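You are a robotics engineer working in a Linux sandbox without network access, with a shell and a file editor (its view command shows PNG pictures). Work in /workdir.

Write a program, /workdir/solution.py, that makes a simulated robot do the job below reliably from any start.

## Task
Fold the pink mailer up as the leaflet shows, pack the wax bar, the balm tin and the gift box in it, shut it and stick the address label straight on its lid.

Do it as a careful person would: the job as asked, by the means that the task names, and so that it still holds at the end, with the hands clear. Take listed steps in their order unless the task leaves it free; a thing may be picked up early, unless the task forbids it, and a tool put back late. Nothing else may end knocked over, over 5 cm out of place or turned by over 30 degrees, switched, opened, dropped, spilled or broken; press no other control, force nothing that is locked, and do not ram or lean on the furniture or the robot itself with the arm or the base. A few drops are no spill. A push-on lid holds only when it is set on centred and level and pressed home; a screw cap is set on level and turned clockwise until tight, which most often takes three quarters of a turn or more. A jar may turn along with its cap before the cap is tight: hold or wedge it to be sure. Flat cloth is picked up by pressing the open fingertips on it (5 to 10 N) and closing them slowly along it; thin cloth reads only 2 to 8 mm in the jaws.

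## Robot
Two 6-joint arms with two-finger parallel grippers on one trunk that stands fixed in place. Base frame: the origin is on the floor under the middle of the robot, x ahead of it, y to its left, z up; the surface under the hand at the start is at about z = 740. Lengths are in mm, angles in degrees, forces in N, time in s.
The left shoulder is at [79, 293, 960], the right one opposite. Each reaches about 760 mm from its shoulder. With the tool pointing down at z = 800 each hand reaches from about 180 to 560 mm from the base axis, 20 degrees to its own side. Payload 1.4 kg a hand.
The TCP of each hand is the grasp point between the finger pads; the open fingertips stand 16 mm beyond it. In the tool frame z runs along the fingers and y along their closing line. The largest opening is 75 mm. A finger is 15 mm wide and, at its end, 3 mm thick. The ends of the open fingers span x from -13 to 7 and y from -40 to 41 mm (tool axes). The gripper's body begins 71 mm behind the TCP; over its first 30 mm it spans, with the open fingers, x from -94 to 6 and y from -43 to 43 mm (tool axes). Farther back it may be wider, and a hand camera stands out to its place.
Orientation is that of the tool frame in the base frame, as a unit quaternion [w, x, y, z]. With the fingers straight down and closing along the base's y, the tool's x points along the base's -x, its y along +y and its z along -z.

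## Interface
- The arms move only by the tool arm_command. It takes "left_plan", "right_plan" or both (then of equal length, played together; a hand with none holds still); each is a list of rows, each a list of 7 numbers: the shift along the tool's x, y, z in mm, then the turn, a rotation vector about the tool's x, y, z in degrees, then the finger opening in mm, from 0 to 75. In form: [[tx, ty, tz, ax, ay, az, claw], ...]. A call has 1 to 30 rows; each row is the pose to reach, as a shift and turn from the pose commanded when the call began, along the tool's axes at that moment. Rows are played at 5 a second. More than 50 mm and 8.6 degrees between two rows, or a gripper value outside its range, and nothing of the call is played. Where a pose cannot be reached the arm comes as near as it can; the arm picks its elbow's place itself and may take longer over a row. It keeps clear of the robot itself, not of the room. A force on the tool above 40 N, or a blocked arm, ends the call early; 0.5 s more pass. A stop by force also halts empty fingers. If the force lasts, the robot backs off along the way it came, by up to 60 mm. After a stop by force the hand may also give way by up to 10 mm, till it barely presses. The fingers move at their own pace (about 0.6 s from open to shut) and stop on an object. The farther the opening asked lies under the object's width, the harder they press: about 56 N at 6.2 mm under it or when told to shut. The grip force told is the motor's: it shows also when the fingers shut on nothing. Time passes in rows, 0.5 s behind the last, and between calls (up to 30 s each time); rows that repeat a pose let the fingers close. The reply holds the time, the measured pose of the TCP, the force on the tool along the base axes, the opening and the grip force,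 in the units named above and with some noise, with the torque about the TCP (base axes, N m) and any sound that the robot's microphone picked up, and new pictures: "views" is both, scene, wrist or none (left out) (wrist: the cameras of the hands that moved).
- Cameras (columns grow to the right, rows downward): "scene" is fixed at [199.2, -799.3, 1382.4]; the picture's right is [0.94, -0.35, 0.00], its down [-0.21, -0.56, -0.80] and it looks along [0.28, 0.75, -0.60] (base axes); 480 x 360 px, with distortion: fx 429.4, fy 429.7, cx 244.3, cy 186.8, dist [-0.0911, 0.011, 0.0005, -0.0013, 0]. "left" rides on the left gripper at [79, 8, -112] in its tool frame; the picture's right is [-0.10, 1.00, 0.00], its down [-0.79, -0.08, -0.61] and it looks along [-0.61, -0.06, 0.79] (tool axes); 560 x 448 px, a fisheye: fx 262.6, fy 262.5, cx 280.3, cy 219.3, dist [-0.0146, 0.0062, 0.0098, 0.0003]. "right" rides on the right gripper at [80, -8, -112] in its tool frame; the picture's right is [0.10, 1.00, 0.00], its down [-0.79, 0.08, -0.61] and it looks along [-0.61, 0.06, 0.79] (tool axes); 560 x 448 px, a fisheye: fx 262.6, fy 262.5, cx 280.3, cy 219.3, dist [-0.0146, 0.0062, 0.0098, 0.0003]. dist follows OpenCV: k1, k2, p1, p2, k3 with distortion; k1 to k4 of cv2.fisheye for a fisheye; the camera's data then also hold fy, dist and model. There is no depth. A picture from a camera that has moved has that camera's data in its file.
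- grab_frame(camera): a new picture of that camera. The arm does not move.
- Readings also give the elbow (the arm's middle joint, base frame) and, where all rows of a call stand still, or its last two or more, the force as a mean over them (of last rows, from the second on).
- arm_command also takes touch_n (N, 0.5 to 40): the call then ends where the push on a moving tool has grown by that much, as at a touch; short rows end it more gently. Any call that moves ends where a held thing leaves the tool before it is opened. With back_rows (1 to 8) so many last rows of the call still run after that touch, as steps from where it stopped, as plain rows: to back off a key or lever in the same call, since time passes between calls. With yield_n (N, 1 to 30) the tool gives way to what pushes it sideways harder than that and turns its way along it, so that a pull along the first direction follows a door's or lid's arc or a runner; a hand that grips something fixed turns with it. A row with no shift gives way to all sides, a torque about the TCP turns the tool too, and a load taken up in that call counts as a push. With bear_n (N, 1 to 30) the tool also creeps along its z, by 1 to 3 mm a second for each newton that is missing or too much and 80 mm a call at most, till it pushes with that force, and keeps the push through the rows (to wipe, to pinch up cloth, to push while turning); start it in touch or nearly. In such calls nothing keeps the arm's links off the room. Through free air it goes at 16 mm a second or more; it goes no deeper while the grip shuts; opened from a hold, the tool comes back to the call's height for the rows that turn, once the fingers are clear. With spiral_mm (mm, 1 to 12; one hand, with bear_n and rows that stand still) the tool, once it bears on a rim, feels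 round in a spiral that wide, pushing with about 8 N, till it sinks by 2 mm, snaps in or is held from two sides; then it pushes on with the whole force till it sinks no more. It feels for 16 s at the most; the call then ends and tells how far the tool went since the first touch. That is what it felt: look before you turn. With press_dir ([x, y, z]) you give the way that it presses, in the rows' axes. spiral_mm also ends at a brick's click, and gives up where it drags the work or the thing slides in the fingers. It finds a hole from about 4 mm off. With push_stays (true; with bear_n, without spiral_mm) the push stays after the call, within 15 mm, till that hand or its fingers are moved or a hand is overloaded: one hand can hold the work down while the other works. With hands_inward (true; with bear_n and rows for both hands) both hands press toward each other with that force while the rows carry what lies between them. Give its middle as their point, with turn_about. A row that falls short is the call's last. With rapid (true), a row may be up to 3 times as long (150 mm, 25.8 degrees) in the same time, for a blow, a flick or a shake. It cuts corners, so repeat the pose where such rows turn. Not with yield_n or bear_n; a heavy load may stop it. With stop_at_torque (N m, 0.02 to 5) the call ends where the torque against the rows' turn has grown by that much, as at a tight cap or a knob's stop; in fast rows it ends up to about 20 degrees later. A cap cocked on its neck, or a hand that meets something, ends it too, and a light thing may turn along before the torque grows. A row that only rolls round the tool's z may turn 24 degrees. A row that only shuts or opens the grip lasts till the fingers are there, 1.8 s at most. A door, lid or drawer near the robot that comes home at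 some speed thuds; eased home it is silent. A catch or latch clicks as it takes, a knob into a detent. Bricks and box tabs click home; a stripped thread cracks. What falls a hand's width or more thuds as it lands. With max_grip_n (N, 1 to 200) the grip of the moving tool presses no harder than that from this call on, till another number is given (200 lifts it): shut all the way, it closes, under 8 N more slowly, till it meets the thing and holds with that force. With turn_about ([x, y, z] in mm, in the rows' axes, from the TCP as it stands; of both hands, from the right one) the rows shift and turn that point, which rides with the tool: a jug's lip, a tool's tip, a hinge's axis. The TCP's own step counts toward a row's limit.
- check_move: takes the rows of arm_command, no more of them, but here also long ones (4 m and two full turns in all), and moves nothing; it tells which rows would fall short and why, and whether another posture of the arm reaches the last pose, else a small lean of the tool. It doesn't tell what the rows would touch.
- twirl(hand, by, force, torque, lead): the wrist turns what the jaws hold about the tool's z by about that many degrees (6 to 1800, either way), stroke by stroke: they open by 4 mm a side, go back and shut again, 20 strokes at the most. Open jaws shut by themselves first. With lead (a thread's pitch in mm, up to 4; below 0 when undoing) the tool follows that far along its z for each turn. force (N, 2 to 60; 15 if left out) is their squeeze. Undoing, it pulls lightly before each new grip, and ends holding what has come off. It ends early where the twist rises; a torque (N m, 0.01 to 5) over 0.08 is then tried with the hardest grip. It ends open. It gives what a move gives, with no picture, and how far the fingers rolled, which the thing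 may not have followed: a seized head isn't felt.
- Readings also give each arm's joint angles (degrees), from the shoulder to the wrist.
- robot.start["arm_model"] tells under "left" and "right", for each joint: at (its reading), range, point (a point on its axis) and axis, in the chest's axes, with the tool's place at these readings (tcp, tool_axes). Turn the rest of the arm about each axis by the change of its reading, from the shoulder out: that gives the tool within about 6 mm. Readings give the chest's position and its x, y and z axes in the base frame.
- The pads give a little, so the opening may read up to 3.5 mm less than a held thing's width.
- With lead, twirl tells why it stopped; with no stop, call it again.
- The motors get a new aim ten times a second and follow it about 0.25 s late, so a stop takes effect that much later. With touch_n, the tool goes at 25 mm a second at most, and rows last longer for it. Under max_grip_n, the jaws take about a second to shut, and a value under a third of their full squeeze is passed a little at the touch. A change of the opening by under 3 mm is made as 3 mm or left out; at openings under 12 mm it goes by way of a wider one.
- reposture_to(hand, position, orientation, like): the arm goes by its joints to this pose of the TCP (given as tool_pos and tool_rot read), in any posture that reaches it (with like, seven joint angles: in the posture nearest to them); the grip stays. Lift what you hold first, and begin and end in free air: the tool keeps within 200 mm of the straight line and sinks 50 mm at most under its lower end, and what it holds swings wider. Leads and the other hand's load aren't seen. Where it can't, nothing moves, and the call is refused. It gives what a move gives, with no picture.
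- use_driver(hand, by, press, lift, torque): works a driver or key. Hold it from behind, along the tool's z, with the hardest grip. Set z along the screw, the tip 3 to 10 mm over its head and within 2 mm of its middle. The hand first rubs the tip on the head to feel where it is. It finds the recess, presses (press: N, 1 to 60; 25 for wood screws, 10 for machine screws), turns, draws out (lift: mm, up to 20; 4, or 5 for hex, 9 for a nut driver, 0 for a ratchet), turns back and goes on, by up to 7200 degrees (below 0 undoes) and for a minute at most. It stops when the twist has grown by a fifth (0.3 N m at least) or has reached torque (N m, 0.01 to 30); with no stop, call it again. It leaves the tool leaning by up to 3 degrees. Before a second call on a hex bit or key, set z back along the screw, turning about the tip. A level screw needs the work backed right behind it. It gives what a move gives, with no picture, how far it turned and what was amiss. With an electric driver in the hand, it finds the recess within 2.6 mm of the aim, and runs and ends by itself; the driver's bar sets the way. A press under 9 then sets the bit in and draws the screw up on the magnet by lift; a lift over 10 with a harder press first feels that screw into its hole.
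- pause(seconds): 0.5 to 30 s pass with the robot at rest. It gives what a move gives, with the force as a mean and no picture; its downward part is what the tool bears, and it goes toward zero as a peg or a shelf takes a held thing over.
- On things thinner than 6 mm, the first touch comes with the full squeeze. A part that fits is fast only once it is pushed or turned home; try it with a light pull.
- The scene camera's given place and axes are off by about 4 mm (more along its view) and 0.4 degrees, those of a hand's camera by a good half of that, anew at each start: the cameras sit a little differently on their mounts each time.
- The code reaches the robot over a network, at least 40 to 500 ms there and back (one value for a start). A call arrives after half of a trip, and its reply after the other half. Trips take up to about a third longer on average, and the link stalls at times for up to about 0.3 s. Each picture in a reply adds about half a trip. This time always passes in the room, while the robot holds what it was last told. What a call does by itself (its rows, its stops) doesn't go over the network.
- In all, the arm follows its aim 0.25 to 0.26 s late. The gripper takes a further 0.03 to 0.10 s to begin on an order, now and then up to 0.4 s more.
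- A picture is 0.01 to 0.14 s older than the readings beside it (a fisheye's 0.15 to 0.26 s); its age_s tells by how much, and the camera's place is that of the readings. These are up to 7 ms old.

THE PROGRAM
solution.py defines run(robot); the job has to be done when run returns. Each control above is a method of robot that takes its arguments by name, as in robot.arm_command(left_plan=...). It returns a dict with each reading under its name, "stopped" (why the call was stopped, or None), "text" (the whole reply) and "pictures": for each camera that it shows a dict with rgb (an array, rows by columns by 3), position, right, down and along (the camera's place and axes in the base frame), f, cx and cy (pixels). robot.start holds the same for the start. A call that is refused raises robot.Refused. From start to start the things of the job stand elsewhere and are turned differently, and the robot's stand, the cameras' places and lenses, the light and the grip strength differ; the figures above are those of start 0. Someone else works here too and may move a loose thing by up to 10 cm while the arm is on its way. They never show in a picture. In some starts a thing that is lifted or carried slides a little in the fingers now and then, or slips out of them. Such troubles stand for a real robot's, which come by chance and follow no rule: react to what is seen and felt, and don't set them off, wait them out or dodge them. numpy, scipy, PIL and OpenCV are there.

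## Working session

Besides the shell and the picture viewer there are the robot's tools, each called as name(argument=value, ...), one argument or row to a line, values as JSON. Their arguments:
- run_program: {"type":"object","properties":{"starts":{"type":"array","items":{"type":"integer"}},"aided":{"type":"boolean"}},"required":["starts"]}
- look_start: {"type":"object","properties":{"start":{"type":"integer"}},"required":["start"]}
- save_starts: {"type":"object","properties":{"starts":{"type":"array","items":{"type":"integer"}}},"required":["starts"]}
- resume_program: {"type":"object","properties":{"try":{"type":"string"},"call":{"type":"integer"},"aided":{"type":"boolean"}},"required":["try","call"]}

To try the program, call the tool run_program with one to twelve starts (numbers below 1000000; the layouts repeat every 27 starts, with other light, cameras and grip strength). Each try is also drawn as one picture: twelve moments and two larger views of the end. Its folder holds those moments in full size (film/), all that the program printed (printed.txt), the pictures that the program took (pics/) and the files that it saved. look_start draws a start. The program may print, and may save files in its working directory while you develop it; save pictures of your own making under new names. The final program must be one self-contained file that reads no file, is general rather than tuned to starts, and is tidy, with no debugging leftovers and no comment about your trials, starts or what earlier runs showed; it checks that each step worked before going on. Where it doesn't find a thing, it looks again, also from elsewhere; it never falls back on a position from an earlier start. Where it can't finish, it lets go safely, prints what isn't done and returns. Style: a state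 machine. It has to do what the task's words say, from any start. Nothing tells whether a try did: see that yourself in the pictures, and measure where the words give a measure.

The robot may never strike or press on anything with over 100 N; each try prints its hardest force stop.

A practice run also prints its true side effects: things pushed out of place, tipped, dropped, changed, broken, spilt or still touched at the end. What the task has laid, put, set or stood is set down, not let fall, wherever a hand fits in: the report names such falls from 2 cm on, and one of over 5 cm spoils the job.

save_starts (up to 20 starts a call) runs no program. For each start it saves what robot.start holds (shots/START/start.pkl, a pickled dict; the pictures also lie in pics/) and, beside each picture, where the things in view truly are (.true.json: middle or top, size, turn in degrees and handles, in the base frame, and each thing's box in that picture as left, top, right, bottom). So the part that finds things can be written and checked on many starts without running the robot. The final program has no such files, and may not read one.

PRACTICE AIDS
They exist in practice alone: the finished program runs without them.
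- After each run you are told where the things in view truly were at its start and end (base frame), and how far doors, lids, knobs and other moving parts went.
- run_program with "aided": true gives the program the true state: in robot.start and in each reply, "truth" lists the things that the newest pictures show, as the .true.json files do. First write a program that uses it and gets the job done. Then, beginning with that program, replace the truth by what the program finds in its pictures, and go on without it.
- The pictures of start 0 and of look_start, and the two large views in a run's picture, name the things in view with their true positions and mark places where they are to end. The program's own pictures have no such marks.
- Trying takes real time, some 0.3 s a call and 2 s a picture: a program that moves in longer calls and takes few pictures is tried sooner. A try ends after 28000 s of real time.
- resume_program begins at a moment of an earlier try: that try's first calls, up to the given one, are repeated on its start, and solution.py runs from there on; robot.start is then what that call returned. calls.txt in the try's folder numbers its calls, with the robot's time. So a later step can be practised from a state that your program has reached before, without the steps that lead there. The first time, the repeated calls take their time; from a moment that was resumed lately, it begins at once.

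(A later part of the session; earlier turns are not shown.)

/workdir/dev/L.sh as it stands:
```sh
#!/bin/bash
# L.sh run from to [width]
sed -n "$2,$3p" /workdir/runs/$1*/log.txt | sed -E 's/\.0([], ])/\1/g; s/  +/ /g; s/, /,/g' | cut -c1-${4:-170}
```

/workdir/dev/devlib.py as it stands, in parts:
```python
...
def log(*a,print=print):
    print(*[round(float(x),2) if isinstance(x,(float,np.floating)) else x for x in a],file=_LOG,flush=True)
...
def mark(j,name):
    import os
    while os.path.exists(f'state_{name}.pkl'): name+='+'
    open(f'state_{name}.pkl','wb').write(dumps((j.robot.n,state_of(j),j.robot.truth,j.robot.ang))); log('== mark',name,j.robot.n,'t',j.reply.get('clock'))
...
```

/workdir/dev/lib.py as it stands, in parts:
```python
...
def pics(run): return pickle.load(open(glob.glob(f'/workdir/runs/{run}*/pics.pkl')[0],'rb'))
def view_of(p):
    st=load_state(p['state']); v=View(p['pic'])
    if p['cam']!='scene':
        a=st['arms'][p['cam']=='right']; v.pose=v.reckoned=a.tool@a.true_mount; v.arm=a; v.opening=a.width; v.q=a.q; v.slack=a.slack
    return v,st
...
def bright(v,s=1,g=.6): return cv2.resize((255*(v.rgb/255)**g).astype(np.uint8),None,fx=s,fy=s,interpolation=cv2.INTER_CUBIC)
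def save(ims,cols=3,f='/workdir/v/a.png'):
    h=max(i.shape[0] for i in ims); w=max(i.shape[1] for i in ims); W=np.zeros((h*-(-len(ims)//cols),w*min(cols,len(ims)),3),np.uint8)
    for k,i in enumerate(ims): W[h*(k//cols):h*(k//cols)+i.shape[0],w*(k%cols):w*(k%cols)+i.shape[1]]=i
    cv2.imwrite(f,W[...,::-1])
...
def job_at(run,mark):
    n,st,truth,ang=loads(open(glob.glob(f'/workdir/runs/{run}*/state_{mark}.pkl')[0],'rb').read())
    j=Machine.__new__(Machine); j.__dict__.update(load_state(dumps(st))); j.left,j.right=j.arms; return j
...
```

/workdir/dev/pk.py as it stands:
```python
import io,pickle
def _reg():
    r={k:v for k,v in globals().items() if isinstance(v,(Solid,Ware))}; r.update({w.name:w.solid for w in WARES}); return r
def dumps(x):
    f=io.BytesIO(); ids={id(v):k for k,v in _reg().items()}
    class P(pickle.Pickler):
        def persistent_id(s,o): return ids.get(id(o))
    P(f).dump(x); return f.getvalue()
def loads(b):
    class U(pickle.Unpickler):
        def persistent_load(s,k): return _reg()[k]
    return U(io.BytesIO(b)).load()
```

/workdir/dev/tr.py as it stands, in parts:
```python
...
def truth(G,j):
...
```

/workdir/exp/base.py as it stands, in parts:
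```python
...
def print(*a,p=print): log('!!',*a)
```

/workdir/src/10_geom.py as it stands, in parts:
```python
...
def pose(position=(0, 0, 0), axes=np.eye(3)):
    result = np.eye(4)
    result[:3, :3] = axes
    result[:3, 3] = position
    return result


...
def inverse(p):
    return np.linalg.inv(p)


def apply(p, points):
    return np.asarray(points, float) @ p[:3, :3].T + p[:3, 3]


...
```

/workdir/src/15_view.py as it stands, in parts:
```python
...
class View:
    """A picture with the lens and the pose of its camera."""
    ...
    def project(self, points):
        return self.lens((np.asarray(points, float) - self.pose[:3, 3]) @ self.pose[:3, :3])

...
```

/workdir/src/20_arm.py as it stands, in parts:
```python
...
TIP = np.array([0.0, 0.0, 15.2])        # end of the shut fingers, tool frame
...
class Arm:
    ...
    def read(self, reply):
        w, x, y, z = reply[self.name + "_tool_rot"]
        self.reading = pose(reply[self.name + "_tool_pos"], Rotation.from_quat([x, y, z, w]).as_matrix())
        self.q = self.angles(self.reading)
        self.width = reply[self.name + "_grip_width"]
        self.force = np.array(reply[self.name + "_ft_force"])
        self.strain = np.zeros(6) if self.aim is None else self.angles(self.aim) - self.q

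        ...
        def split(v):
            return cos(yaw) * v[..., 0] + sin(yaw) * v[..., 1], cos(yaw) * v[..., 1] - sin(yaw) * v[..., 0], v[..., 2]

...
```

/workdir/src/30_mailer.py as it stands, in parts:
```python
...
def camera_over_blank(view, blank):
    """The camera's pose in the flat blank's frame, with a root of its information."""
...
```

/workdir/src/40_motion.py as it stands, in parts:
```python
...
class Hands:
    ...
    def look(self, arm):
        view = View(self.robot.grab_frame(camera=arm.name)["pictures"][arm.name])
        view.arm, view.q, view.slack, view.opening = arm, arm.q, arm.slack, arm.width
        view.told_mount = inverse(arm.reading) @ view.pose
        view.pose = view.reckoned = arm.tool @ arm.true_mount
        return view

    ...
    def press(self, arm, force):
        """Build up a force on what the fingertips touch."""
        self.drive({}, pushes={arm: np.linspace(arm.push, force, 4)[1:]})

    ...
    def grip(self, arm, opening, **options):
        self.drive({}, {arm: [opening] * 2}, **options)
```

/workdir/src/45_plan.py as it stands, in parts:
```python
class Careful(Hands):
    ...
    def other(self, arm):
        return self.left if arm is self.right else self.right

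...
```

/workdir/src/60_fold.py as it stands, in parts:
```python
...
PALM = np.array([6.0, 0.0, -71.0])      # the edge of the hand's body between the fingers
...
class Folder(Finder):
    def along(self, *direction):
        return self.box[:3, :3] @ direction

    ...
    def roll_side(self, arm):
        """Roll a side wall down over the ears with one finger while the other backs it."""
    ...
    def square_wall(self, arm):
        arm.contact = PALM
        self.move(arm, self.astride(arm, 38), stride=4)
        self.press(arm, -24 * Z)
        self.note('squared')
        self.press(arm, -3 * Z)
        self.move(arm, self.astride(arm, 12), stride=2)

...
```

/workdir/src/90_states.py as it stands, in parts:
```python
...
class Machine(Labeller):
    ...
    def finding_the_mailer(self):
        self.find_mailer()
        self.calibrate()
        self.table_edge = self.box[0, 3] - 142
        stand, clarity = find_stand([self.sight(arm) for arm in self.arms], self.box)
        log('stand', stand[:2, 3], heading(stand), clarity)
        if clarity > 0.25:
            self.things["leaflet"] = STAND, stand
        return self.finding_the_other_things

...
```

```bash
cd /workdir && cat > dev/t72.py <<'E'
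import re,sys,glob
for d in sorted(glob.glob('runs/11[2-9]*')+glob.glob('runs/1[2-9][0-9]*')):
    if sys.argv[1:] and not any(d.startswith('runs/'+a) for a in sys.argv[1:]): continue
    try: L=open(d+'/log.txt').read().split('\n')
    except: continue
    A={}; out=[]; side=None; n=0
    for l in L:
        for k,v,t in re.findall(r'(\w+)=(-?[\d.]+)(?:/(-?[\d.]+))?',l):
            if 'seen' in l:
                if t: A[k]=float(t)
            else: A[k]=float(v)
        if 'mark rolling_the_left' in l: side='L'; n=0
        if 'mark rolling_the_right' in l: out.append(f'n{n}'); side='R'; n=0
        if 'mark packing ' in l: out.append(f'n{n}'); side=None
        if '] over' in l and 'front=1' in l: out.append(f"peak {A['front']}")
        if 'mark folding_the_right_ears' in l: out.append(f"rest {A.get('front')}")
        if 'mark standing' in l: out.append(f"before {A.get('front')} LFE{A.get('LFE')} RFE{A.get('RFE')}")
        if '] firm' in l: out.append(f"held {A.get('front')}/{A.get('back')}")
        if side and '] pinched' in l:
            n+=1
            if n==1: out.append(f"| {side} f{A.get('front')} b{A.get('back')} T{A.get(side+'T')} I{A.get(side+'I')}")
    print(d[5:],*out,f'n{n}' if side else '')
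E
python3 dev/t72.py; sed -n 1,75p src/30_mailer.py
```

```text
112_start6 
113_start2 peak 140.2 rest 85.0 
113_start4 peak 139.2 rest 84.0 before 69.4 LFE87.0 RFE84.0 held 84.9/88.0 | L f86.0 b88.2 T75.0 I105.0 n1 | R f87.7 b86.0 T76.0 I95.0 n3
113_start6 peak 136.0 rest 79.0 rest 70.2 before 68.0 LFE86.0 RFE83.0 held 81.4/88.0 | L f82.0 b88.0 T69.0 I111.0 | L f87.9 b81.4 T47.0 I65.0 | L f96.3 b85.4 T-15.0 I123.0 n1
113_start7 peak 139.7 rest 86.0 rest 73.9 before 70.7 LFE78.0 RFE82.0 held 86.0/88.7 | L f86.0 b89.1 T70.0 I110.0 n2 | R f87.7 b86.0 T74.0 I106.0 n1
113_start8 peak 141.2 rest 85.0 rest 74.0 before 70.8 LFE85.0 RFE82.0 held 86.0/88.0 | L f86.0 b88.5 T75.0 I106.0 n1 n0 n0 n0
113_start9 peak 138.3 rest 84.0 
114_start10 peak 142.7 rest 87.0 before 71.4 LFE88.0 RFE83.0 held 86.6/88.9 | L f86.6 b87.9 T73.0 I108.0 n1 | R f87.1 b86.0 T71.0 I110.0 n4 | R f86.0 b86.6 T70.0 I111.0 n4 | R f87.7 b87.1 T-3.0 I113.0 n2
114_start11 peak 139.7 rest 85.0 before 71.0 LFE81.0 RFE83.0 held 86.6/88.0 | L f86.0 b87.5 T72.0 I108.0 n1 | R f87.7 b86.0 T80.0 I88.0 n2
114_start12 peak 142.1 rest 84.0 before 70.7 LFE88.0 RFE83.0 before 87.0 LFE89.0 RFE90.0 held 82.0/89.8 | L f84.2 b90.2 T70.0 I110.0 | L f84.3 b82.5 T72.0 I64.0 | L f84.8 b82.0 T52.0 I82.0 n1
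114_start6 peak 138.4 rest 82.0 before 69.4 LFE87.0 RFE82.0 held 84.2/88.0 | L f84.2 b88.0 T75.0 I106.0 n1 | R f87.6 b86.0 T73.0 I108.0 n1
114_start8 peak 141.2 rest 85.0 before 71.1 LFE86.0 RFE83.0 held 86.6/88.0 | L f86.6 b88.6 T76.0 I105.0 n1 n0 | R f87.1 b86.0 T71.0 I109.0 n4 | R f86.0 b86.6 T70.0 I109.0 n4
114_start9 peak 140.0 rest 83.0 before 71.1 LFE81.0 RFE83.0 held 86.6/89.1 | L f86.0 b89.1 T84.0 I83.0 n3 | R f87.1 b85.9 T70.0 I110.0 n4 | R f87.1 b86.3 T71.0 I109.0 n4 | R f87.1 b86.3 T70.0 I110.0 n4
115_start9 
116_start9 
117_start10 peak 141.8 rest 84.0 before 71.4 LFE88.0 RFE82.0 held 86.6/88.0 n0 n0
117_start12 peak 140.7 rest 84.0 before 69.8 LFE91.0 RFE83.0 held 86.0/88.0 | L f86.0 b88.8 T76.0 I104.0 n1 | R f88.0 b88.3 T76.0 I104.0 n1
117_start13 peak 136.8 rest 76.0 before 67.4 LFE102.0 RFE82.0 held 83.1/86.0 | L f84.2 b86.4 T69.0 I111.0 | L f83.6 b86.4 T54.0 I62.0 | L f91.1 b85.9 T56.0 I122.0 n7
117_start14 peak 139.8 rest 83.0 before 70.9 LFE87.0 RFE82.0 held 86.6/87.7 n0 | R f88.3 b88.3 T82.0 I98.0 n1
117_start15 peak 140.3 rest 84.0 before 69.3 LFE81.0 RFE80.0 held 84.9/88.0 | L f84.9 b89.3 T78.0 I103.0 n1 | R f87.1 b87.7 T72.0 I108.0 n1
117_start8 peak 141.9 rest 86.0 before 71.4 LFE86.0 RFE82.0 held 86.6/88.0 | L f86.6 b88.1 T74.0 I106.0 n1 | R f87.1 b86.5 T72.0 I108.0 n1

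# ---------------------------------------------------------------- the mailer
# Its frame lies on the table under the middle of its floor: x runs from the
# front wall to the lid, y to the left. Outlines are those of the flat blank.

CARD = 3.0
HALF_DEPTH, HALF_WIDTH, WALL = 56.5, 93.3, 65.0
LID_DEPTH, LID_HALF_WIDTH, WING = 109.1, 81.8, 55.7
EAR, EAR_AT, SIDE_FLAP = 51.7, 90.0, 133.9
SIDES = {1: "left", -1: "right"}


def _panels():
    """name -> (parent, point on the crease, crease axis, outline)."""
    def whole(half):
        return half + [(x, -y) for x, y in half[::-1]]

    rim = HALF_DEPTH + WALL
    lip = rim + LID_DEPTH
    table = {
        "floor": (None, (0, 0), Z, whole([(-HALF_DEPTH, HALF_WIDTH), (HALF_DEPTH, HALF_WIDTH)])),
        "front": ("floor", (-HALF_DEPTH, 0), Y,
                  whole([(-111, 2.5), (-114, 8), (-rim, 10.5), (-rim, EAR_AT), (-HALF_DEPTH, EAR_AT)])),
        "back": ("floor", (HALF_DEPTH, 0), -Y, whole([(HALF_DEPTH, EAR_AT), (rim, EAR_AT)])),
        "lid": ("back", (rim, 0), -Y, whole([(rim, LID_HALF_WIDTH), (lip, LID_HALF_WIDTH)])),
        "tuck": ("lid", (lip, 0), -Y, whole([(lip, 77.4), (270, 77.1), (279, 74.3), (286, 67), (289, 58)])),
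    }
    ear = [(58.8, EAR_AT), (59.1, 137.9), (62.6, 141.7), (102.9, 141.7), (117.1, 117), (119.3, EAR_AT)]
    wing = [(123.6, LID_HALF_WIDTH), (124.8, 89), (128.8, 100), (137.3, 112.3), (150.3, 124.6),
            (169.8, 137.5), (204.1, 137.5), (223.7, LID_HALF_WIDTH)]
    for side, name in SIDES.items():
        for part, parent, outline in [
            ("front ear", "front", [(-x, y) for x, y in ear[::-1]]),
            ("back ear", "back", ear),
            ("wing", "lid", wing),
            ("outer", "floor", [(-57.8, HALF_WIDTH), (-57.8, 158.3), (57.8, 158.3), (57.8, HALF_WIDTH)]),
            ("top", name + " outer", [(-54, 158.3), (-53.8, 165.2), (53.8, 165.2), (54, 158.3)]),
            ("inner", name + " top", [(-53.8, 165.2), (-50.9, 227.2), (50.9, 227.2), (53.8, 165.2)]),
        ]:
            table[f"{name} {part}"] = (parent, (0, side * outline[0][1]), side * X,
                                       [(x, side * y) for x, y in outline][::side])
    return {name: (parent, np.r_[point, CARD / 2], axis, np.array([(x, y, CARD / 2) for x, y in outline]))
            for name, (parent, point, axis, outline) in table.items()}


PANELS = _panels()


def inside(outline, points):
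    """Which points lie within a flat outline."""
    x, y = points[..., 0], points[..., 1]
    result = np.zeros(x.shape, bool)
    for a, b in zip(outline, np.roll(outline, 1, 0)):
        if a[1] != b[1]:
            result ^= ((a[1] > y) != (b[1] > y)) & (x < a[0] + (y - a[1]) * (b[0] - a[0]) / (b[1] - a[1]))
    return result


def edge_samples(outline, spacing=4.0):
    """Points along a clockwise outline, each with its tangent and outward direction."""
    rows = []
    for a, b in zip(outline, np.roll(outline, -1, 0)):
        length, along = np.linalg.norm(b - a), unit(b - a)
        count = int(max(length - 3, 0) / spacing)
        rows += [(a + along * (length / 2 + (i - (count - 1) / 2) * spacing), along, np.cross(Z, along))
                 for i in range(count)]
    return np.array(rows)


def _blank_edge():
    samples = np.vstack([edge_samples(panel[3]) for panel in PANELS.values()])
    for gap in (2, 6):
        beyond = samples[:, 0] + gap * samples[:, 2]
        samples = samples[~np.any([inside(panel[3], beyond) for panel in PANELS.values()], 0)]
    samples[:, 0, 2] = CARD
```

```bash
cd /workdir && cat exp/base.py exp/x.py | head -120; cat src/40_motion.py
```

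```text
class Job(Aided,Machine):
    TRIES=3
    def reached(j,state):
        j.state=state and state.__name__; mark(j,str(j.state)+(str(len(j.packed)) if j.state=='packing' else ''))
    def tracked(j,fit):
        r=j.robot; seen={}; fresh=set(); an=dict(fit.angles); e=''
        for p in r.pics[-len(fit.sights):]:
            seen.update({k:t for n,t in p['truth'].items() for k in [NAMES.get(n[12:])] if k in p['fresh']}); fresh|=set(p['fresh'])
        an.update({k:r.ang[k] for k in fresh})
        if len(seen)>2:
            B=true_box(seen,an)
            if not hasattr(j,'gauge'): j.gauge=j.box@inverse(B)
            e=difference(j.gauge@B,fit.box)[[0,1,5]]
        last=_LAST.setdefault('fit',{})
        ks=[k for k in PANELS if k in an and (abs(fit.angles.get(k,0)-an[k])>4 and k not in j.locked or abs(fit.angles.get(k,0)-last.get(k,0))>4)]; last.update({k:fit.angles.get(k,0) for k in ks})
        log(f'[{r.n}] seen',I([*fit.box[:2,3],heading(fit.box)]),e,f'sh{fit.share():.2f}',' '.join(f'{short(k)}={fit.angles.get(k,0):.0f}'+(f'/{an[k]:.0f}' if k in fresh else '') for k in ks))
    def located(j,w,at,m,share):
        t=j.robot.truth.get(w.name if w else 'address label'); e=''
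        if t and hasattr(j,'gauge'): e=np.r_[apply(at,(0,0,w.size[2]/2 if w else 0))-apply(j.gauge,t['centre']),wrap(heading(at)-heading(j.gauge)-t['yaw'],90)*(not(w and w.round))],t['tilt']
        log('    at',w.name[:4] if w else 'label',I(apply(inverse(j.box),at[:3,3])),m,share,*e)
def print(*a,p=print): log('!!',*a)
def exact(j,tag,s='right'):
    r=j.robot; a=j.right if s=='right' else j.left; B=inverse(j.box)
    log(f'[{r.n}]',tag,' '.join(f"{r.ang[k]:.1f}"+('' if k in r.fresh else '?') for k in('front','back',s+' front ear',s+' back ear',s+' outer',s+' top',s+' inner')),I(apply(B@a.tool,TIP)),f'w{a.width:.0f}')
def experiment(j):
    j.angles.update(finished_wall(j.right)); j.lock('right outer'); j.track()
    a=j.right; exact(j,'start')
    j.angles.update(finished_wall(j.right))
    st=j.astride(a,24); j.reach(a,shift(z=70)@st.tool,24); a.contact=PALM; j.move(a,st,j.astride(a,14),stride=5); exact(j,'astride')
    for f in (10,20):
        j.press(a,-f*Z); exact(j,f)
        j.grip(a,0,max_grip_n=15+f); exact(j,'pinch')
        j.grip(a,16); exact(j,'open')
        if j.clicks: return
    j.press(a,-3*Z)
    l=j.left; t=j.hand((50,40,90),-90,40)
    t=j.riding('lid',hand_pose((HALF_DEPTH,60,90),-90,70),{})
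    j.reach(l,t@shift(z=-90),40); j.move(l,t,stride=8); j.move(l,Stop(shift(x=-22)@t,push=(-2,0,0)),stride=4); exact(j,'back pushed')
    for f in (3,14):
        j.press(a,-f*Z); exact(j,f)
        j.grip(a,0,max_grip_n=45); exact(j,'pinch')
        j.grip(a,16); exact(j,'open')

# ---------------------------------------------------------------- moving

class Trouble(Exception):
    """A step did not go as it should."""


class NoRoom(Trouble):
    """There is no clear way for a hand."""


class Slipped(Trouble):
    """What the hand carried has left it."""


class Stop:
    """A place on a hand's way: its pose, its opening and the force that its fingertips exert."""

    def __init__(self, tool, opening=None, push=(0, 0, 0), angles=None):
        self.tool, self.opening, self.push, self.angles = tool, opening, push, angles or {}


def between(first, last, part):
    """The pose part of the way along the fingertips' straight line."""
    return first @ pose(TIP) @ nudge(difference(first @ pose(TIP), last @ pose(TIP)) * part) @ pose(-TIP)


def eased(run):
    """The rows after the first of a run (rows by arms by values), slowed down toward its end."""
    sizes = np.abs(np.diff(run[..., :6], axis=0) / [1, 1, 1, 2, 2, 2]).max((1, 2)) + 1e-3
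    left, rows = np.r_[np.cumsum(sizes[::-1])[::-1], 0], np.arange(len(run))
    marks = [float(rows[-1])]
    while marks[-1] > 1e-6:
        way = np.interp(marks[-1], rows, left)
        marks.append(max(marks[-1] - 1, np.interp(-(way + 0.15 + np.sqrt(1.2 * way)), -left, rows)))
    return np.apply_along_axis(lambda values: np.interp(marks[-2::-1], rows, values), 0, run)


class Hands:
    """Moves both arms to true poses and takes pictures."""

    def __init__(self, robot):
        self.robot = robot
        self.left, self.right = self.arms = [Arm(name, robot.start) for name in ("left", "right")]
        self.reply = robot.start
        self.clicks = 0
        self.touched = set()    # the folds that the fingers have worked on since the last look

    def call(self, control, **arguments):
        self.reply = getattr(self.robot, control)(**arguments)
        for arm in self.arms:
            arm.read(self.reply)
        self.clicks += sum(line.count("click") for line in self.reply["text"].splitlines() if line.startswith("heard"))
        return self.reply

    def look(self, arm):
        view = View(self.robot.grab_frame(camera=arm.name)["pictures"][arm.name])
        view.arm, view.q, view.slack, view.opening = arm, arm.q, arm.slack, arm.width
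        view.told_mount = inverse(arm.reading) @ view.pose
        view.pose = view.reckoned = arm.tool @ arm.true_mount
        return view

    def set_aim(self, arm):
        """Give the motors their aim outright, or the nearest that they accept; after this it is known exactly."""
        aim = arm.aim
        for part in (0, 0.15, 0.3, 0.6, 1):
            arm.aim = between(aim, arm.reading, part)
            x, y, z, w = Rotation.from_matrix(arm.aim[:3, :3]).as_quat().tolist()
            with suppress(self.robot.Refused):
                return self.call("reposture_to", hand=arm.name, position=arm.aim[:3, 3].tolist(),
                                 orientation=[w, x, y, z], like=np.insert(arm.angles(arm.aim), 2, 0).tolist())
        raise Trouble(f"the {arm.name} arm takes no aim")

    def renew_aims(self, arms):
        for _ in range(4):
            if not any(self.set_aim(arm)["stopped"] for arm in arms):
                return
            arms = self.arms        # a stop takes the aim from both arms
        for arm in self.arms:
            arm.rest_at(arm.tool)
        raise Trouble("the arms are stopped again and again")

    def reposture(self, arm, tool):
        arm.rest_at(tool)
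        self.renew_aims([arm])

    def drive(self, plans, openings=None, pushes=None, **options):
        """Play runs of motor angles, openings and forces, five a second."""
        openings = {arm: np.atleast_1d(run) for arm, run in (openings or {}).items()}
        pushes = {arm: np.atleast_2d(run) for arm, run in (pushes or {}).items()}
        count = max(len(run) for runs in (plans, openings, pushes) for run in runs.values())

        def padded(run):
            return np.asarray(run, float)[np.minimum(np.arange(count), len(run) - 1)]

        tracks = {}
        for arm in {**plans, **openings, **pushes}:
            q = np.clip(padded(plans.get(arm, [arm.wanted])), arm.limits[:, 0] + 3, arm.limits[:, 1] - 3)
            tracks[arm] = ([arm.aim, *arm.aims(q, padded(pushes.get(arm, [arm.push])))],
                           padded(openings.get(arm, [arm.opening])))
        rows = []
        for i in range(count):
            sixes = {arm: difference(aims[i], aims[i + 1]) for arm, (aims, _) in tracks.items()}
            size = max(max(np.linalg.norm(s[:3]) / 48, np.linalg.norm(s[3:]) / 8, 1e-6) for s in sixes.values())
            rows += [{arm: (aims[i] @ nudge(sixes[arm] * part), widths[i]) for arm, (aims, widths) in tracks.items()}
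                     for part in steps(0, 1, 1 / size)]
        while rows:
            turns = [max(np.linalg.norm(difference(arm.aim, row[arm][0])[3:]) for arm in row) for row in rows[:30]]
            count = np.sum(np.maximum.accumulate(turns) < 160)
            part, rows = rows[:count], rows[count:]
            arguments = {arm.name + "_plan": [[*difference(arm.aim, row[arm][0]).tolist(), float(row[arm][1])]
                                              for row in part] for arm in tracks}
            for arm in tracks:
                arm.aim, arm.opening = part[-1][arm]
            reply = self.call("arm_command", **arguments, **options)
            short = [float(way) for way in re.findall(r"short by ([\d.]+) mm", reply["text"])]
            why = reply["stopped"] or ("out of reach" if sum(short) > 25 else "")
            slipped = "left the tool" in why
            if slipped and not any(arm.held for arm in tracks):      # a fold gave way between the fingers
                done = int(re.search(r"\d+", why + " 30").group())
                for arm in tracks:
                    arm.aim = part[:done][-1][arm][0]
                self.renew_aims(self.arms)
                rows = part[min(done, len(part) - 1):] + rows
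            elif why:
                for arm in tracks:
                    arm.rest_at(arm.tool)
                self.renew_aims(self.arms)
                raise (Slipped if slipped else Trouble)(f"the arm was stopped: {why}")
            elif short:
                self.renew_aims(tracks)

    def play(self, runs, **options):
        """Play rows of motor angles, opening and force for each arm, with a gentle end."""
        rows = eased(np.stack([[np.r_[arm.wanted, arm.opening, arm.push], *run] for arm, run in runs.items()], 1))
        self.drive(*[{arm: rows[:, i, part] for i, arm in enumerate(runs)} for part in (slice(6), 6, slice(7, 10))],
                   **options)

    def together(self, ways, stride=20.0, twist=5.0, **options):
        """Take hands along straight lines through their stops, in step with each other."""
        runs = {arm: [] for arm in ways}
        last = {arm: (arm.goal, np.r_[arm.opening, arm.push]) for arm in ways}
        for stops in zip(*ways.values()):
            stops = [stop if isinstance(stop, Stop) else Stop(stop) for stop in stops]
            sixes = [difference(last[arm][0] @ pose(TIP), stop.tool @ pose(TIP)) for arm, stop in zip(ways, stops)]
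            size = max(max(np.linalg.norm(six[:3]) / stride, np.linalg.norm(six[3:]) / twist, 1) for six in sixes)
            for arm, stop in zip(ways, stops):
                self.touched.update(stop.angles)
                tool, rest = last[arm]
                last[arm] = stop.tool, np.r_[rest[0] if stop.opening is None else stop.opening, stop.push]
                parts = steps(0, 1, 1 / size)
                angles = arm.motor_angles(np.array([between(tool, stop.tool, part) for part in parts]))
                runs[arm] += list(np.c_[angles, rest + np.outer(parts, last[arm][1] - rest)])
        self.play(runs, **options)

    def move(self, arm, *stops, **options):
        self.together({arm: stops}, **options)

    def swing(self, targets, openings=None):
        """Take hands to poses through free air, by the joints."""
        changes = {arm: arm.motor_angles(tool) - arm.wanted for arm, tool in targets.items()}
        size = np.abs(np.array([*changes.values()]) / [4, 4, 5, 6, 6, 7]).max() + 1e-6
        self.play({arm: [np.r_[arm.wanted + change * part, (openings or {}).get(arm, arm.opening), 0, 0, 0]
                         for part in steps(0, 1, 1 / size)] for arm, change in changes.items()})
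        for arm, change in changes.items():
            if np.abs(arm.strain).max() < 6:
                arm.learn_friction(np.abs(change) > 4)
                continue
            self.renew_aims([arm])
            if np.abs(arm.strain).max() > 6:
                raise Trouble(f"the {arm.name} arm is held up")

    def press(self, arm, force):
        """Build up a force on what the fingertips touch."""
        self.drive({}, pushes={arm: np.linspace(arm.push, force, 4)[1:]})

    def insist(self, arms, direction, most, tolerance=2.0):
        """Push harder along a direction until the fingertips have got there; gives what is still missing."""
        for attempt in range(6):
            missing = {arm: (apply(arm.goal, TIP) - apply(arm.tool, TIP)) @ direction for arm in arms}
            more = {arm: min(way / (direction @ arm.compliance() @ direction), most - arm.push @ direction, 3)
                    for arm, way in missing.items() if way > tolerance}
            if max(more.values(), default=0) < 0.2 or attempt == 5:
                return max(missing.values())
            self.drive({}, pushes={arm: arm.push + np.outer(steps(0, force, 1), direction) for arm, force in more.items()})

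    def steer(self, ways, leeway=24.0, **options):
        """Take hands from stop to stop, and make up by force for what their fingertips fall short."""
        extra = {arm: np.zeros(3) for arm in ways}
        for stops in zip(*ways.values()):
            self.together({arm: [Stop(stop.tool, stop.opening, stop.push + extra[arm], stop.angles)]
                           for arm, stop in zip(ways, stops)}, stride=3, **options)
            self.note(('steer', *[arm.push.round(1).tolist() for arm in ways]))
            for arm in ways:
                missing = apply(arm.goal, TIP) - apply(arm.tool, TIP)
                if np.linalg.norm(missing) > leeway:
                    raise Trouble(f"the {arm.name} hand is held up")
                extra[arm] += 0.7 * np.linalg.solve(arm.compliance() + np.eye(3), missing)
                extra[arm] *= min(1, 4 / (np.linalg.norm(extra[arm]) + 1e-9))

    def grip(self, arm, opening, **options):
        self.drive({}, {arm: [opening] * 2}, **options)
```

```bash
cd /workdir && cat dev/build.py && cat > exp/x.py <<'E'
def exact(j,tag,s='left',pic=0):
    r=j.robot; a=j.right if s=='right' else j.left; B=inverse(j.box)
    if pic: j.look(j.other(a)); j.look(a)
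    log(f'[{r.n}]',tag,' '.join(f"{r.ang[k]:.1f}"+('' if k in r.fresh else '?') for k in('front','back',s+' front ear',s+' back ear',s+' outer',s+' top',s+' inner')),apply(B@a.tool,TIP),apply(B@a.tool,PALM),B[:3,:3]@a.force,f'w{a.width:.1f}',j.clicks)
def experiment(j):
    a=j.left
    j.roll_side(a); j.square_wall(a); exact(j,'sq',pic=1); mark(j,'sq')
    log(j.robot.truth['pink mailer left inner wall'],j.robot.truth['pink mailer left wall top'])
    for f in (4,10):
        j.press(a,-f*Z); exact(j,f)
        j.grip(a,0,max_grip_n=45); exact(j,'pinch',pic=1)
        j.grip(a,16); exact(j,'open')
        j.press(a,-14*Z); exact(j,14,pic=1)
        if j.clicks: return
E
python3 dev/build.py exp/x.py 117_start13 rolling_the_left_wall
```

```text
#!/usr/bin/env python3
# build.py experiment.py [run mark]
import sys,glob,base64,zlib,pickle,io
src=''.join(open(f).read() for f in sorted(glob.glob('/workdir/src/*.py')))
res=None
if len(sys.argv)>2:
    if sys.argv[3].isdigit():
        sys.path.insert(0,'/workdir/dev'); import lib
        p=[p for p in pickle.load(open(glob.glob(f'/workdir/runs/{sys.argv[2]}*/pics.pkl')[0],'rb')) if p['n']==int(sys.argv[3])][0]
        b=lib.dumps((p['n'],lib.loads(p['state']),p['truth'],p['ang']))
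    else: b=open(glob.glob(f'/workdir/runs/{sys.argv[2]}*/state_{sys.argv[3]}.pkl')[0],'rb').read()
    res=base64.b64encode(zlib.compress(b)).decode(); U=type('U',(pickle.Unpickler,),dict(persistent_load=lambda s,k:k)); print('resume at call',U(io.BytesIO(b)).load()[0])
open('/workdir/solution.py','w').write(src+''.join(open('/workdir/'+f).read() for f in ('dev/pk.py','dev/devlib.py','exp/base.py'))+f'RESUME={res!r}\n'+open(sys.argv[1]).read())
compile(open('/workdir/solution.py').read(),'solution.py','exec')
resume at call 236
```

resume_program(
  try="117_start13",
  call=236,
  aided=true,
)

```text
start 13: the program ran to its end; ended at 657 s after 30 calls; force stops 0; side effects: order box is still touched; order box right front ear is still touched; order box right back ear is still touched; order box right side is still touched; order box left inner is still touched; order box left roll is still touched; picture: runs/118_start13/film.png
truly, at the start (base frame, mm): pink mailer middle [380.0, -39.0, 741.0], turned -100.0 degrees; wax bar middle [434.0, 320.0, 753.0], turned -90.0 degrees; pink mailer inside top [384.0, -39.0, 743.0], turned -100.0 degrees; balm tin middle [346.0, 315.0, 753.0], turned -79.0 degrees; gift box middle [522.0, 325.0, 753.0], turned -83.0 degrees; address label middle [439.0, -390.0, 815.0], turned -100.0 degrees; pink mailer left inner wall middle [415.0, 155.0, 741.0], turned to 0.0 degrees (shut 90.0, open 0.0); pink mailer left wall top middle [409.0, 121.0, 741.0], turned to 0.0 degrees (shut 90.0, open 0.0); pink mailer left front ear middle [315.0, 90.0, 741.0], turned to -0.0 degrees (shut 90.0, open 0.0); order tray middle [434.0, 320.0, 744.0], turned -87.0 degrees; pink mailer left outer wall middle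 [403.0, 85.0, 741.0], turned to -0.0 degrees (shut 90.0, open 0.0); label feeder middle [476.0, -396.0, 777.0], turned -100.0 degrees; pink mailer left back ear middle [487.0, 59.0, 741.0], turned to 0.0 degrees (shut 90.0, open 0.0); pink mailer right inner wall middle [345.0, -233.0, 741.0], turned to 0.0 degrees (shut 90.0, open 0.0); pink mailer front wall middle [293.0, -23.0, 741.0], turned to 0.0 degrees (shut 90.0, open 0.0); pink mailer right wall top middle [351.0, -198.0, 741.0], turned to 0.0 degrees (shut 90.0, open 0.0)
truly, at the end (base frame, mm): pink mailer middle [417.0, -9.0, 741.0], turned -90.0 degrees; wax bar middle [434.0, 320.0, 753.0], turned -90.0 degrees; balm tin middle [346.0, 315.0, 753.0], turned -79.0 degrees; gift box middle [522.0, 325.0, 753.0], turned -83.0 degrees; address label middle [439.0, -390.0, 815.0], turned -100.0 degrees; pink mailer left outer wall middle [417.0, 85.0, 774.0], turned to 90.0 degrees (shut 90.0, open 0.0); pink mailer left inner wall middle [417.0, 75.0, 777.0], turned to 103.3 degrees (shut 90.0, open 0.0); pink mailer right back ear middle [452.0, -98.0, 774.0], turned to 90.3 degrees (shut 90.0, open 0.0); pink mailer right outer wall middle [418.0, -133.0, 752.0], turned to 19.0 degrees (shut 90.0, open 0.0); pink mailer left wall top middle [417.0, 81.0, 808.0], turned to 70.8 degrees (shut 90.0, open 0.0); pink mailer right front ear middle [384.0, -99.0, 775.0], turned to 89.6 degrees (shut 90.0, open 0.0); pink mailer left front ear middle [382.0, 81.0, 775.0], turned to 89.6 degrees (shut 90.0, open 0.0); pink mailer right wall top middle [419.0, -167.0, 764.0], turned to 1.0 degrees (shut 90.0, open 0.0); pink mailer back wall middle [476.0, -8.0, 774.0], turned to 86.4 degrees (shut 90.0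, open 0.0); pink mailer right inner wall middle [419.0, -200.0, 777.0], turned to 1.0 degrees (shut 90.0, open 0.0); pink mailer left lid wing middle [508.0, 98.0, 852.0], turned to 0.0 degrees (shut 90.0, open 0.0)
truly, parts that move: pink mailer left inner wall turns from 90 (shut) to 0 (open) degrees: 0 at the start, 0 to 111.7 on the way, 103.3 at the end; pink mailer left wall top turns from 90 (shut) to 0 (open) degrees: 0 at the start, 0 to 92.4 on the way, 70.8 at the end; pink mailer left front ear turns from 90 (shut) to 0 (open) degrees: -0 at the start, -12.2 to 171.5 on the way, 89.6 at the end; pink mailer left outer wall turns from 90 (shut) to 0 (open) degrees: -0 at the start, -0 to 96.4 on the way, 90 at the end; pink mailer left back ear turns from 90 (shut) to 0 (open) degrees: 0 at the start, 0 to 144.6 on the way, 89.6 at the end; pink mailer right inner wall turns from 90 (shut) to 0 (open) degrees: 0 at the start, 0 to 4.7 on the way, 1 at the end; pink mailer front wall turns from 90 (shut) to 0 (open) degrees: 0 at the start, 0 to 140.8 on the way, 83.1 at the end; pink mailer right wall top turns from 90 (shut) to 0 (open) degrees: 0 at the start, 0 to 5.7 on the way, 1 at the end
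```

```bash
cd /workdir && dev/L.sh 118 1 60 700
```

```text
[240] upright [417,-8,742] 1 0 front=83.1 back=86.6 LBE=90 LO=90 LT=8 LI=7 RFE=90 RBE=90 RO=19 | l (31,88,120) (-1,-2,1) F(-2,1,1) w10 r (15,-86,8) (3,5,2) F(1,-1,15) w2
[241] rolled [417,-8,741] 1 0 LFE=89 LO=88 LT=88 LI=52 | l (33,75,38) (1,-3,3) F(-1,0,2) w41
[243] squared front=84.3 LT=92 LI=61 | l (34,77,18) (0,1,-2) F(0,-1,26) w36
 ! 245 stopped in row 8 (left hand): the held thing left the tool; the commanded pose is now the measured one
[250] sq 84.9 86.4 89.5 89.5 89.9 69.3 109.5 [36.1 89.1 24.6] [-33.9 90.2 75.3] [ 0.5 -0.8 0.9] w12.2 0
== mark sq 250 t 639.2
{'name': 'pink mailer left inner wall','centre': [417,78,777],'handles': [[417,77,753]],'moves': 'turns','axis': [1,0.01,0],'pivot': [417,79,809],'now': 109.5,'shut_open': [90,0]} {'name': 'pink mailer left wall top','centre': [417,82,808],'moves': 'turns','axis': [1,0.01,0],'pivot': [417,85,807],'now': 69.3,'shut_open': [90,0]}
[251] 4 84.9 86.4 89.5 89.5 89.9 69.4 109.4 [36.8 87.9 25.3] [-33.4 89. 75.7] [-1.2 1.5 9.8] w12.4 0
[254] pinch 84.9 86.4 89.6 89.6 90 68.4 111.6 [36.9 88.2 25.3] [-33.2 89.4 75.8] [-0.2 0.2 9.5] w8.4 0
[255] open 84.9 86.4 89.5 89.5 89.8 73.9 97.4 [37.6 85.9 24.9] [-32.7 88.1 75.1] [-1.5 0.6 12.3] w17 0
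[258] 14 84.9 86.4 89.5 89.5 89.8 74.1 97.2 [38.1 84.6 25.7] [-32.5 86.9 75.5] [-0.4 0.5 17.6] w17 0
[259] 10 84.9 86.4 89.5 89.5 89.7 74.2 97.1 [37.7 85.4 24.9] [-32.5 87.8 75.2] [-2.1 0.4 8.1] w17 0
[262] pinch 84.3 86.4 89.6 89.6 90 68.5 111.5 [37.9 88.8 25.3] [-32.2 90.2 75.7] [-0. -1.1 3.4] w8.4 0
[263] open 84.3 86.4 89.6 89.6 90 70.6 103.5 [36.6 87.1 25. ] [-33.5 88.9 75.5] [-0.5 -1.1 4.8] w16.8 0
[266] 14 84.3 86.4 89.6 89.6 90 70.8 103.3 [37.2 86.6 25.2] [-33. 88.2 75.5] [-1.5 1.7 19.4] w16.8 0
== mark end 266 t 655.6
real 111.93 cpu 1.99 pics 10
```

```bash
cd /workdir && cat > dev/t73.py <<'E'
exec(open('dev/lib.py').read())
ims=[]
P=pics('118')
for p in [P[0],P[2],P[1],P[3]]:
    v,st=view_of(p); c=v.project(apply(st['box'],np.array([[0,85,25.]])))[0].astype(int)
    im=bright(v,1,.5); h=85
    x0=np.clip(c[0]-110,0,560-220); y0=np.clip(c[1]-h,0,448-2*h)
    ims.append(cv2.resize(im[y0:y0+2*h,x0:x0+220],None,fx=2.6,fy=2.6,interpolation=cv2.INTER_CUBIC))
save(ims,2)
E
python3 dev/t73.py
```

```text
(no output)
```

View /workdir/v/a.png

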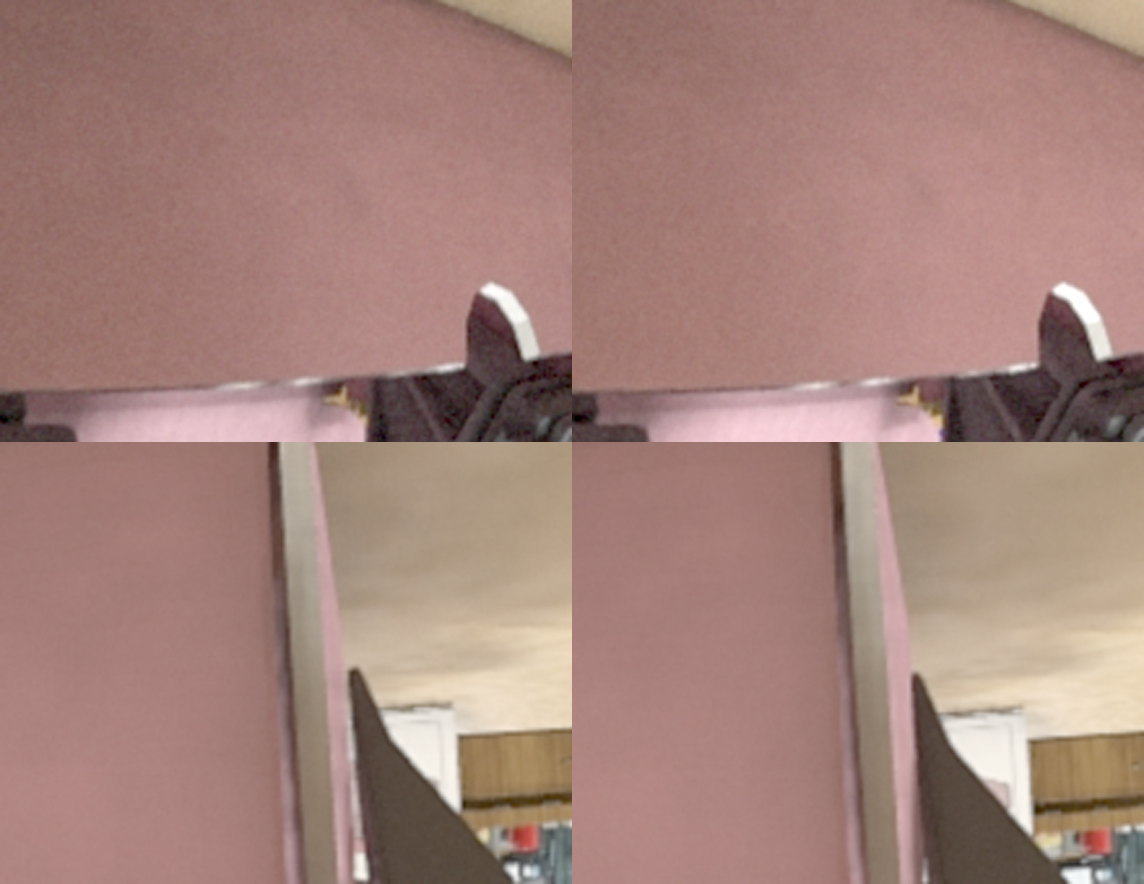

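```bash
cd /workdir && cat > dev/t73.py <<'E'
exec(open('dev/lib.py').read())
P=pics('117_start13'); j=job_at('117_start13','finding_the_other_things')
ims=[]
for y0 in (75,212):
  best=[]
  for p in P:
    if p['cam']=='left' and p['n']<40:
        v=View(p['pic']); v.arm=j.left; v.opening=75; v.reckoned=v.pose
        c=apply(inverse(v.pose)@j.box,np.array([0,y0+12,3.])); best.append((np.linalg.norm(c)*(2-c[2]/np.linalg.norm(c)),p['n'],v))
  for d,n,v in sorted(best)[:2]:
    f=camera_over_blank(v,j.box); v.pose=j.box@f[0] if abs(f[0][2,3])<500 else f[0]
    xs,ys=np.meshgrid(np.arange(-60,60,.125),np.arange(y0,y0+25,.125))
    px=v.project(apply(j.box,np.stack([xs,ys,0*xs+3],-1).reshape(-1,3))).reshape(*xs.shape,2).astype(np.float32)
    im=cv2.remap(bright(v),px,None,cv2.INTER_CUBIC)
    for y in range(y0+5,y0+25,5): cv2.line(im,(0,(y-y0)*8),(30,(y-y0)*8),(0,0,255)); cv2.putText(im,str(y),(32,(y-y0)*8+4),0,.4,(0,0,255))
    ims.append(im); print(d,n,apply(inverse(j.box),v.pose[:3,3]))
save(ims,1)
E
python3 dev/t73.py
```

```text
181.04465699264344 17 [-49.7 177.  118.6]
245.0396270756319 21 [-33.7 252.3 175. ]
222.62320436977035 21 [-33.7 252.3 175. ]
252.23073556733155 17 [-49.7 177.  118.6]
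```

View /workdir/v/a.png

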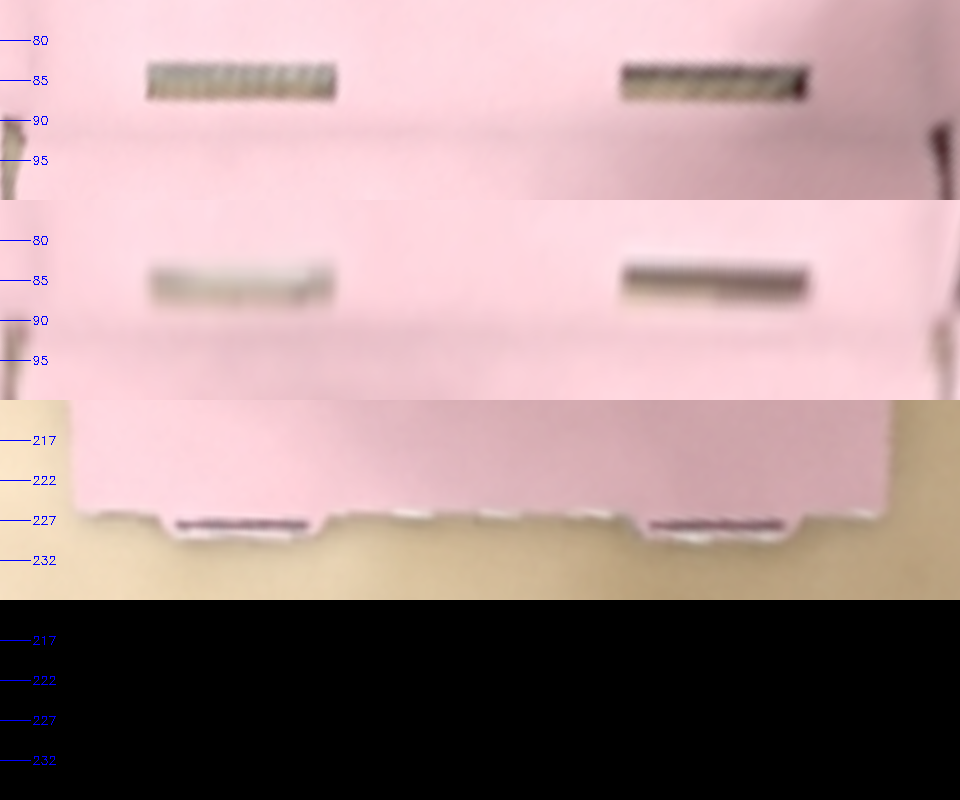

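```bash
cd /workdir && for r in 117_start8 117_start10 117_start12 117_start14 117_start15; do echo $r; dev/L.sh $r 1 200 130 | grep -E "\] (squared|pinched|4|10) |stopped in row|heard" | grep -A4 squared | grep -v '^--' | sed -e 's/\[4[0-9,-]*\] [-0-9]* 0//' -e 's/the held thing.*//' -e 's/F(.*w/w/'| cut -c1-90; done; grep -n -B2 -A32 "^def arm_solids" src/35_room.py; grep -n "FINGER\|^TIP" src/*.py | head
```

```text
117_start8
[266] squared LI=53 | l (33,77,20) (-1,1,0) w38
 ! 268 stopped in row 8 (left hand): 
[273] pinched LT=74 LI=106 | l (36,88,25) (2,-1,5) w9
 ! 274 heard: click,click
[275] 4 front=87.7 LT=89 LI=91 | l (38,86,25) (4,-3,5) w16
[289] squared RI=52 | r (33,-73,19) (-1,3,-1) w39
 ! 291 stopped in row 8 (right hand): 
[296] pinched front=87.1 RT=72 RI=108 | r (37,-87,26) (3,2,6) w9
 ! 297 heard: click,click
[298] 4 front=88.3 back=88.3 RT=89 RI=91 | r (38,-85,25) (4,4,5) w16
117_start10
[277] squared LI=55 | l (32,80,18) (-2,4,-2) w37
 ! 279 heard: click,click
 ! 279 stopped in row 8 (left hand): 
[298] squared  front=88.3 RI=54 | r (36,-82,22) (2,-6,2) w38
 ! 300 heard: click,click
 ! 300 stopped in row 8 (right hand): 
 ! 389 stopped in row 7 (left hand): 
117_start12
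[241] squared back=88.8 LI=53 | l (32,75,17) (-2,-1,-3) w38
[245] pinched LT=76 LI=104 | l (35,89,22) (1,0,2) w9
 ! 246 heard: click,click
[247] 4 front=87.7 LT=90 LI=90 | l (36,88,21) (2,-1,1) w16
[263] squared  RI=52 | r (32,-78,19) (-2,-2,-1) w38
[267] pinched  back=88.3 RT=76 RI=104 | r (34,-89,23) (0,0,3) w9
 ! 268 heard: click,click
[269] 4 front=88.3 RT=89 RI=90 | r (37,-87,24) (3,2,4) w16
117_start14
[299] squared LI=53 | l (34,78,19) (0,2,-1) w39
 ! 301 stopped in row 8 (left hand): 
 ! 302 heard: click,click
[318] squared RI=52 | r (33,-74,17) (-1,2,-3) w38
 ! 321 stopped in row 1 (right hand): 
 ! 323 heard: click,click
[325] pinched front=88.3 back=88.3 RT=82 RI=98 | r (34,-86,23) (0,3,3) w9
[327] 4 front=88.9 RT=90 RI=90 | r (36,-85,23) (2,4,3) w16
117_start15
[276] squared front=84.3 back=89.3 LT=92 LI=60 | l (32,81,19) (-2,5,-1) w38
 ! 279 stopped in row 1 (left hand): 
[283] pinched front=84.9 LT=78 LI=103 | l (35,91,24) (1,2,4) w9
 ! 284 heard: click,click
[285] 4 front=87.7 LT=90 LI=91 | l (36,87,24) (2,-2,4) w16
[301] squared RI=53 | r (33,-75,19) (-1,1,-1) w38
[305] pinched  front=87.1 back=87.7 RT=72 RI=108 | r (35,-87,24) (1,2,4) w9
 ! 306 heard: click,click
[307] 4 front=88.9 back=88.3 RT=90 RI=90 | r (35,-83,24) (1,6,4) w15
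74-
75-
76:def arm_solids(arm, tool, opening):
77-    solids = {name: (solid, tool) for name, solid in HAND_BODY.items()}
78-    solids["camera"] = HAND_BODY["camera"], tool @ shift(y=8 * arm.side)
79-    for side in SIDES:
80-        finger = tool @ shift(y=side * opening / 2)
81-        solids[f"tip {side}"], solids[f"finger {side}"] = (FINGER_ENDS[side], finger), (FINGER_ROOTS[side], finger)
82-    solids.update({name: (solid, tool @ at) for name, (solid, at) in arm.held.items()})
83-    _, elbow, bend, wrist = arm.chain(arm.angles(tool))[1]
84-    solids["wrist"] = WRIST_LINK, pointing(wrist, wrist - bend)
85-    solids["wrist motor"] = WRIST_MOTOR, pointing(wrist, np.cross(wrist - bend, np.cross(Z, wrist - arm.base)))
86-    solids["forearm"] = FOREARM, pointing(bend, bend - elbow)
87-    return solids
88-
89-
90-def mailer_solids(frame, angles):
91-    return {name: (BOARDS[name], at) for name, at in panel_poses(frame, angles).items()}
92-
src/20_arm.py:4:TIP = np.array([0.0, 0.0, 15.2])        # end of the shut fingers, tool frame
src/35_room.py:53:FINGER_ENDS = {side: _finger(side, (15.5, -6, 2.6), (-13, -30, 7.6)) for side in SIDES}
src/35_room.py:54:FINGER_ROOTS = {side: _finger(side, (-13, -30, 7.6), (-41, -60, 19.5), (-53, -75, 24.6), (-68, -75, 24.6))
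src/35_room.py:81:        solids[f"tip {side}"], solids[f"finger {side}"] = (FINGER_ENDS[side], finger), (FINGER_ROOTS[side], finger)
```

```bash
cd /workdir && python3 - <<'E'
s=open('exp/x.py').read()
s=s[:s.index('def experiment')]+'''def experiment(j):
    a=j.left
    for sq in (12,7,20):
        j.press(a,-4*Z)
        j.grip(a,0,max_grip_n=sq); exact(j,f'pinch {sq}')
        for f in (14,24,31):
            j.press(a,-f*Z); exact(j,f)
            if j.clicks: return
        for y in (3,-3,0):
            j.press(a,j.along(0,y,-24)); exact(j,f'side {y}')
        j.grip(a,16); exact(j,'open')
        if j.clicks: return
    for w in (11.5,10.5,9.5):
        j.press(a,-4*Z); j.grip(a,16)
        j.grip(a,w,max_grip_n=200); exact(j,f'to {w}')
        j.press(a,-24*Z); exact(j,24)
        if j.clicks: return
'''
open('exp/x.py','w').write(s)
E
python3 dev/build.py exp/x.py 118 sq
```

```text
resume at call 250
```

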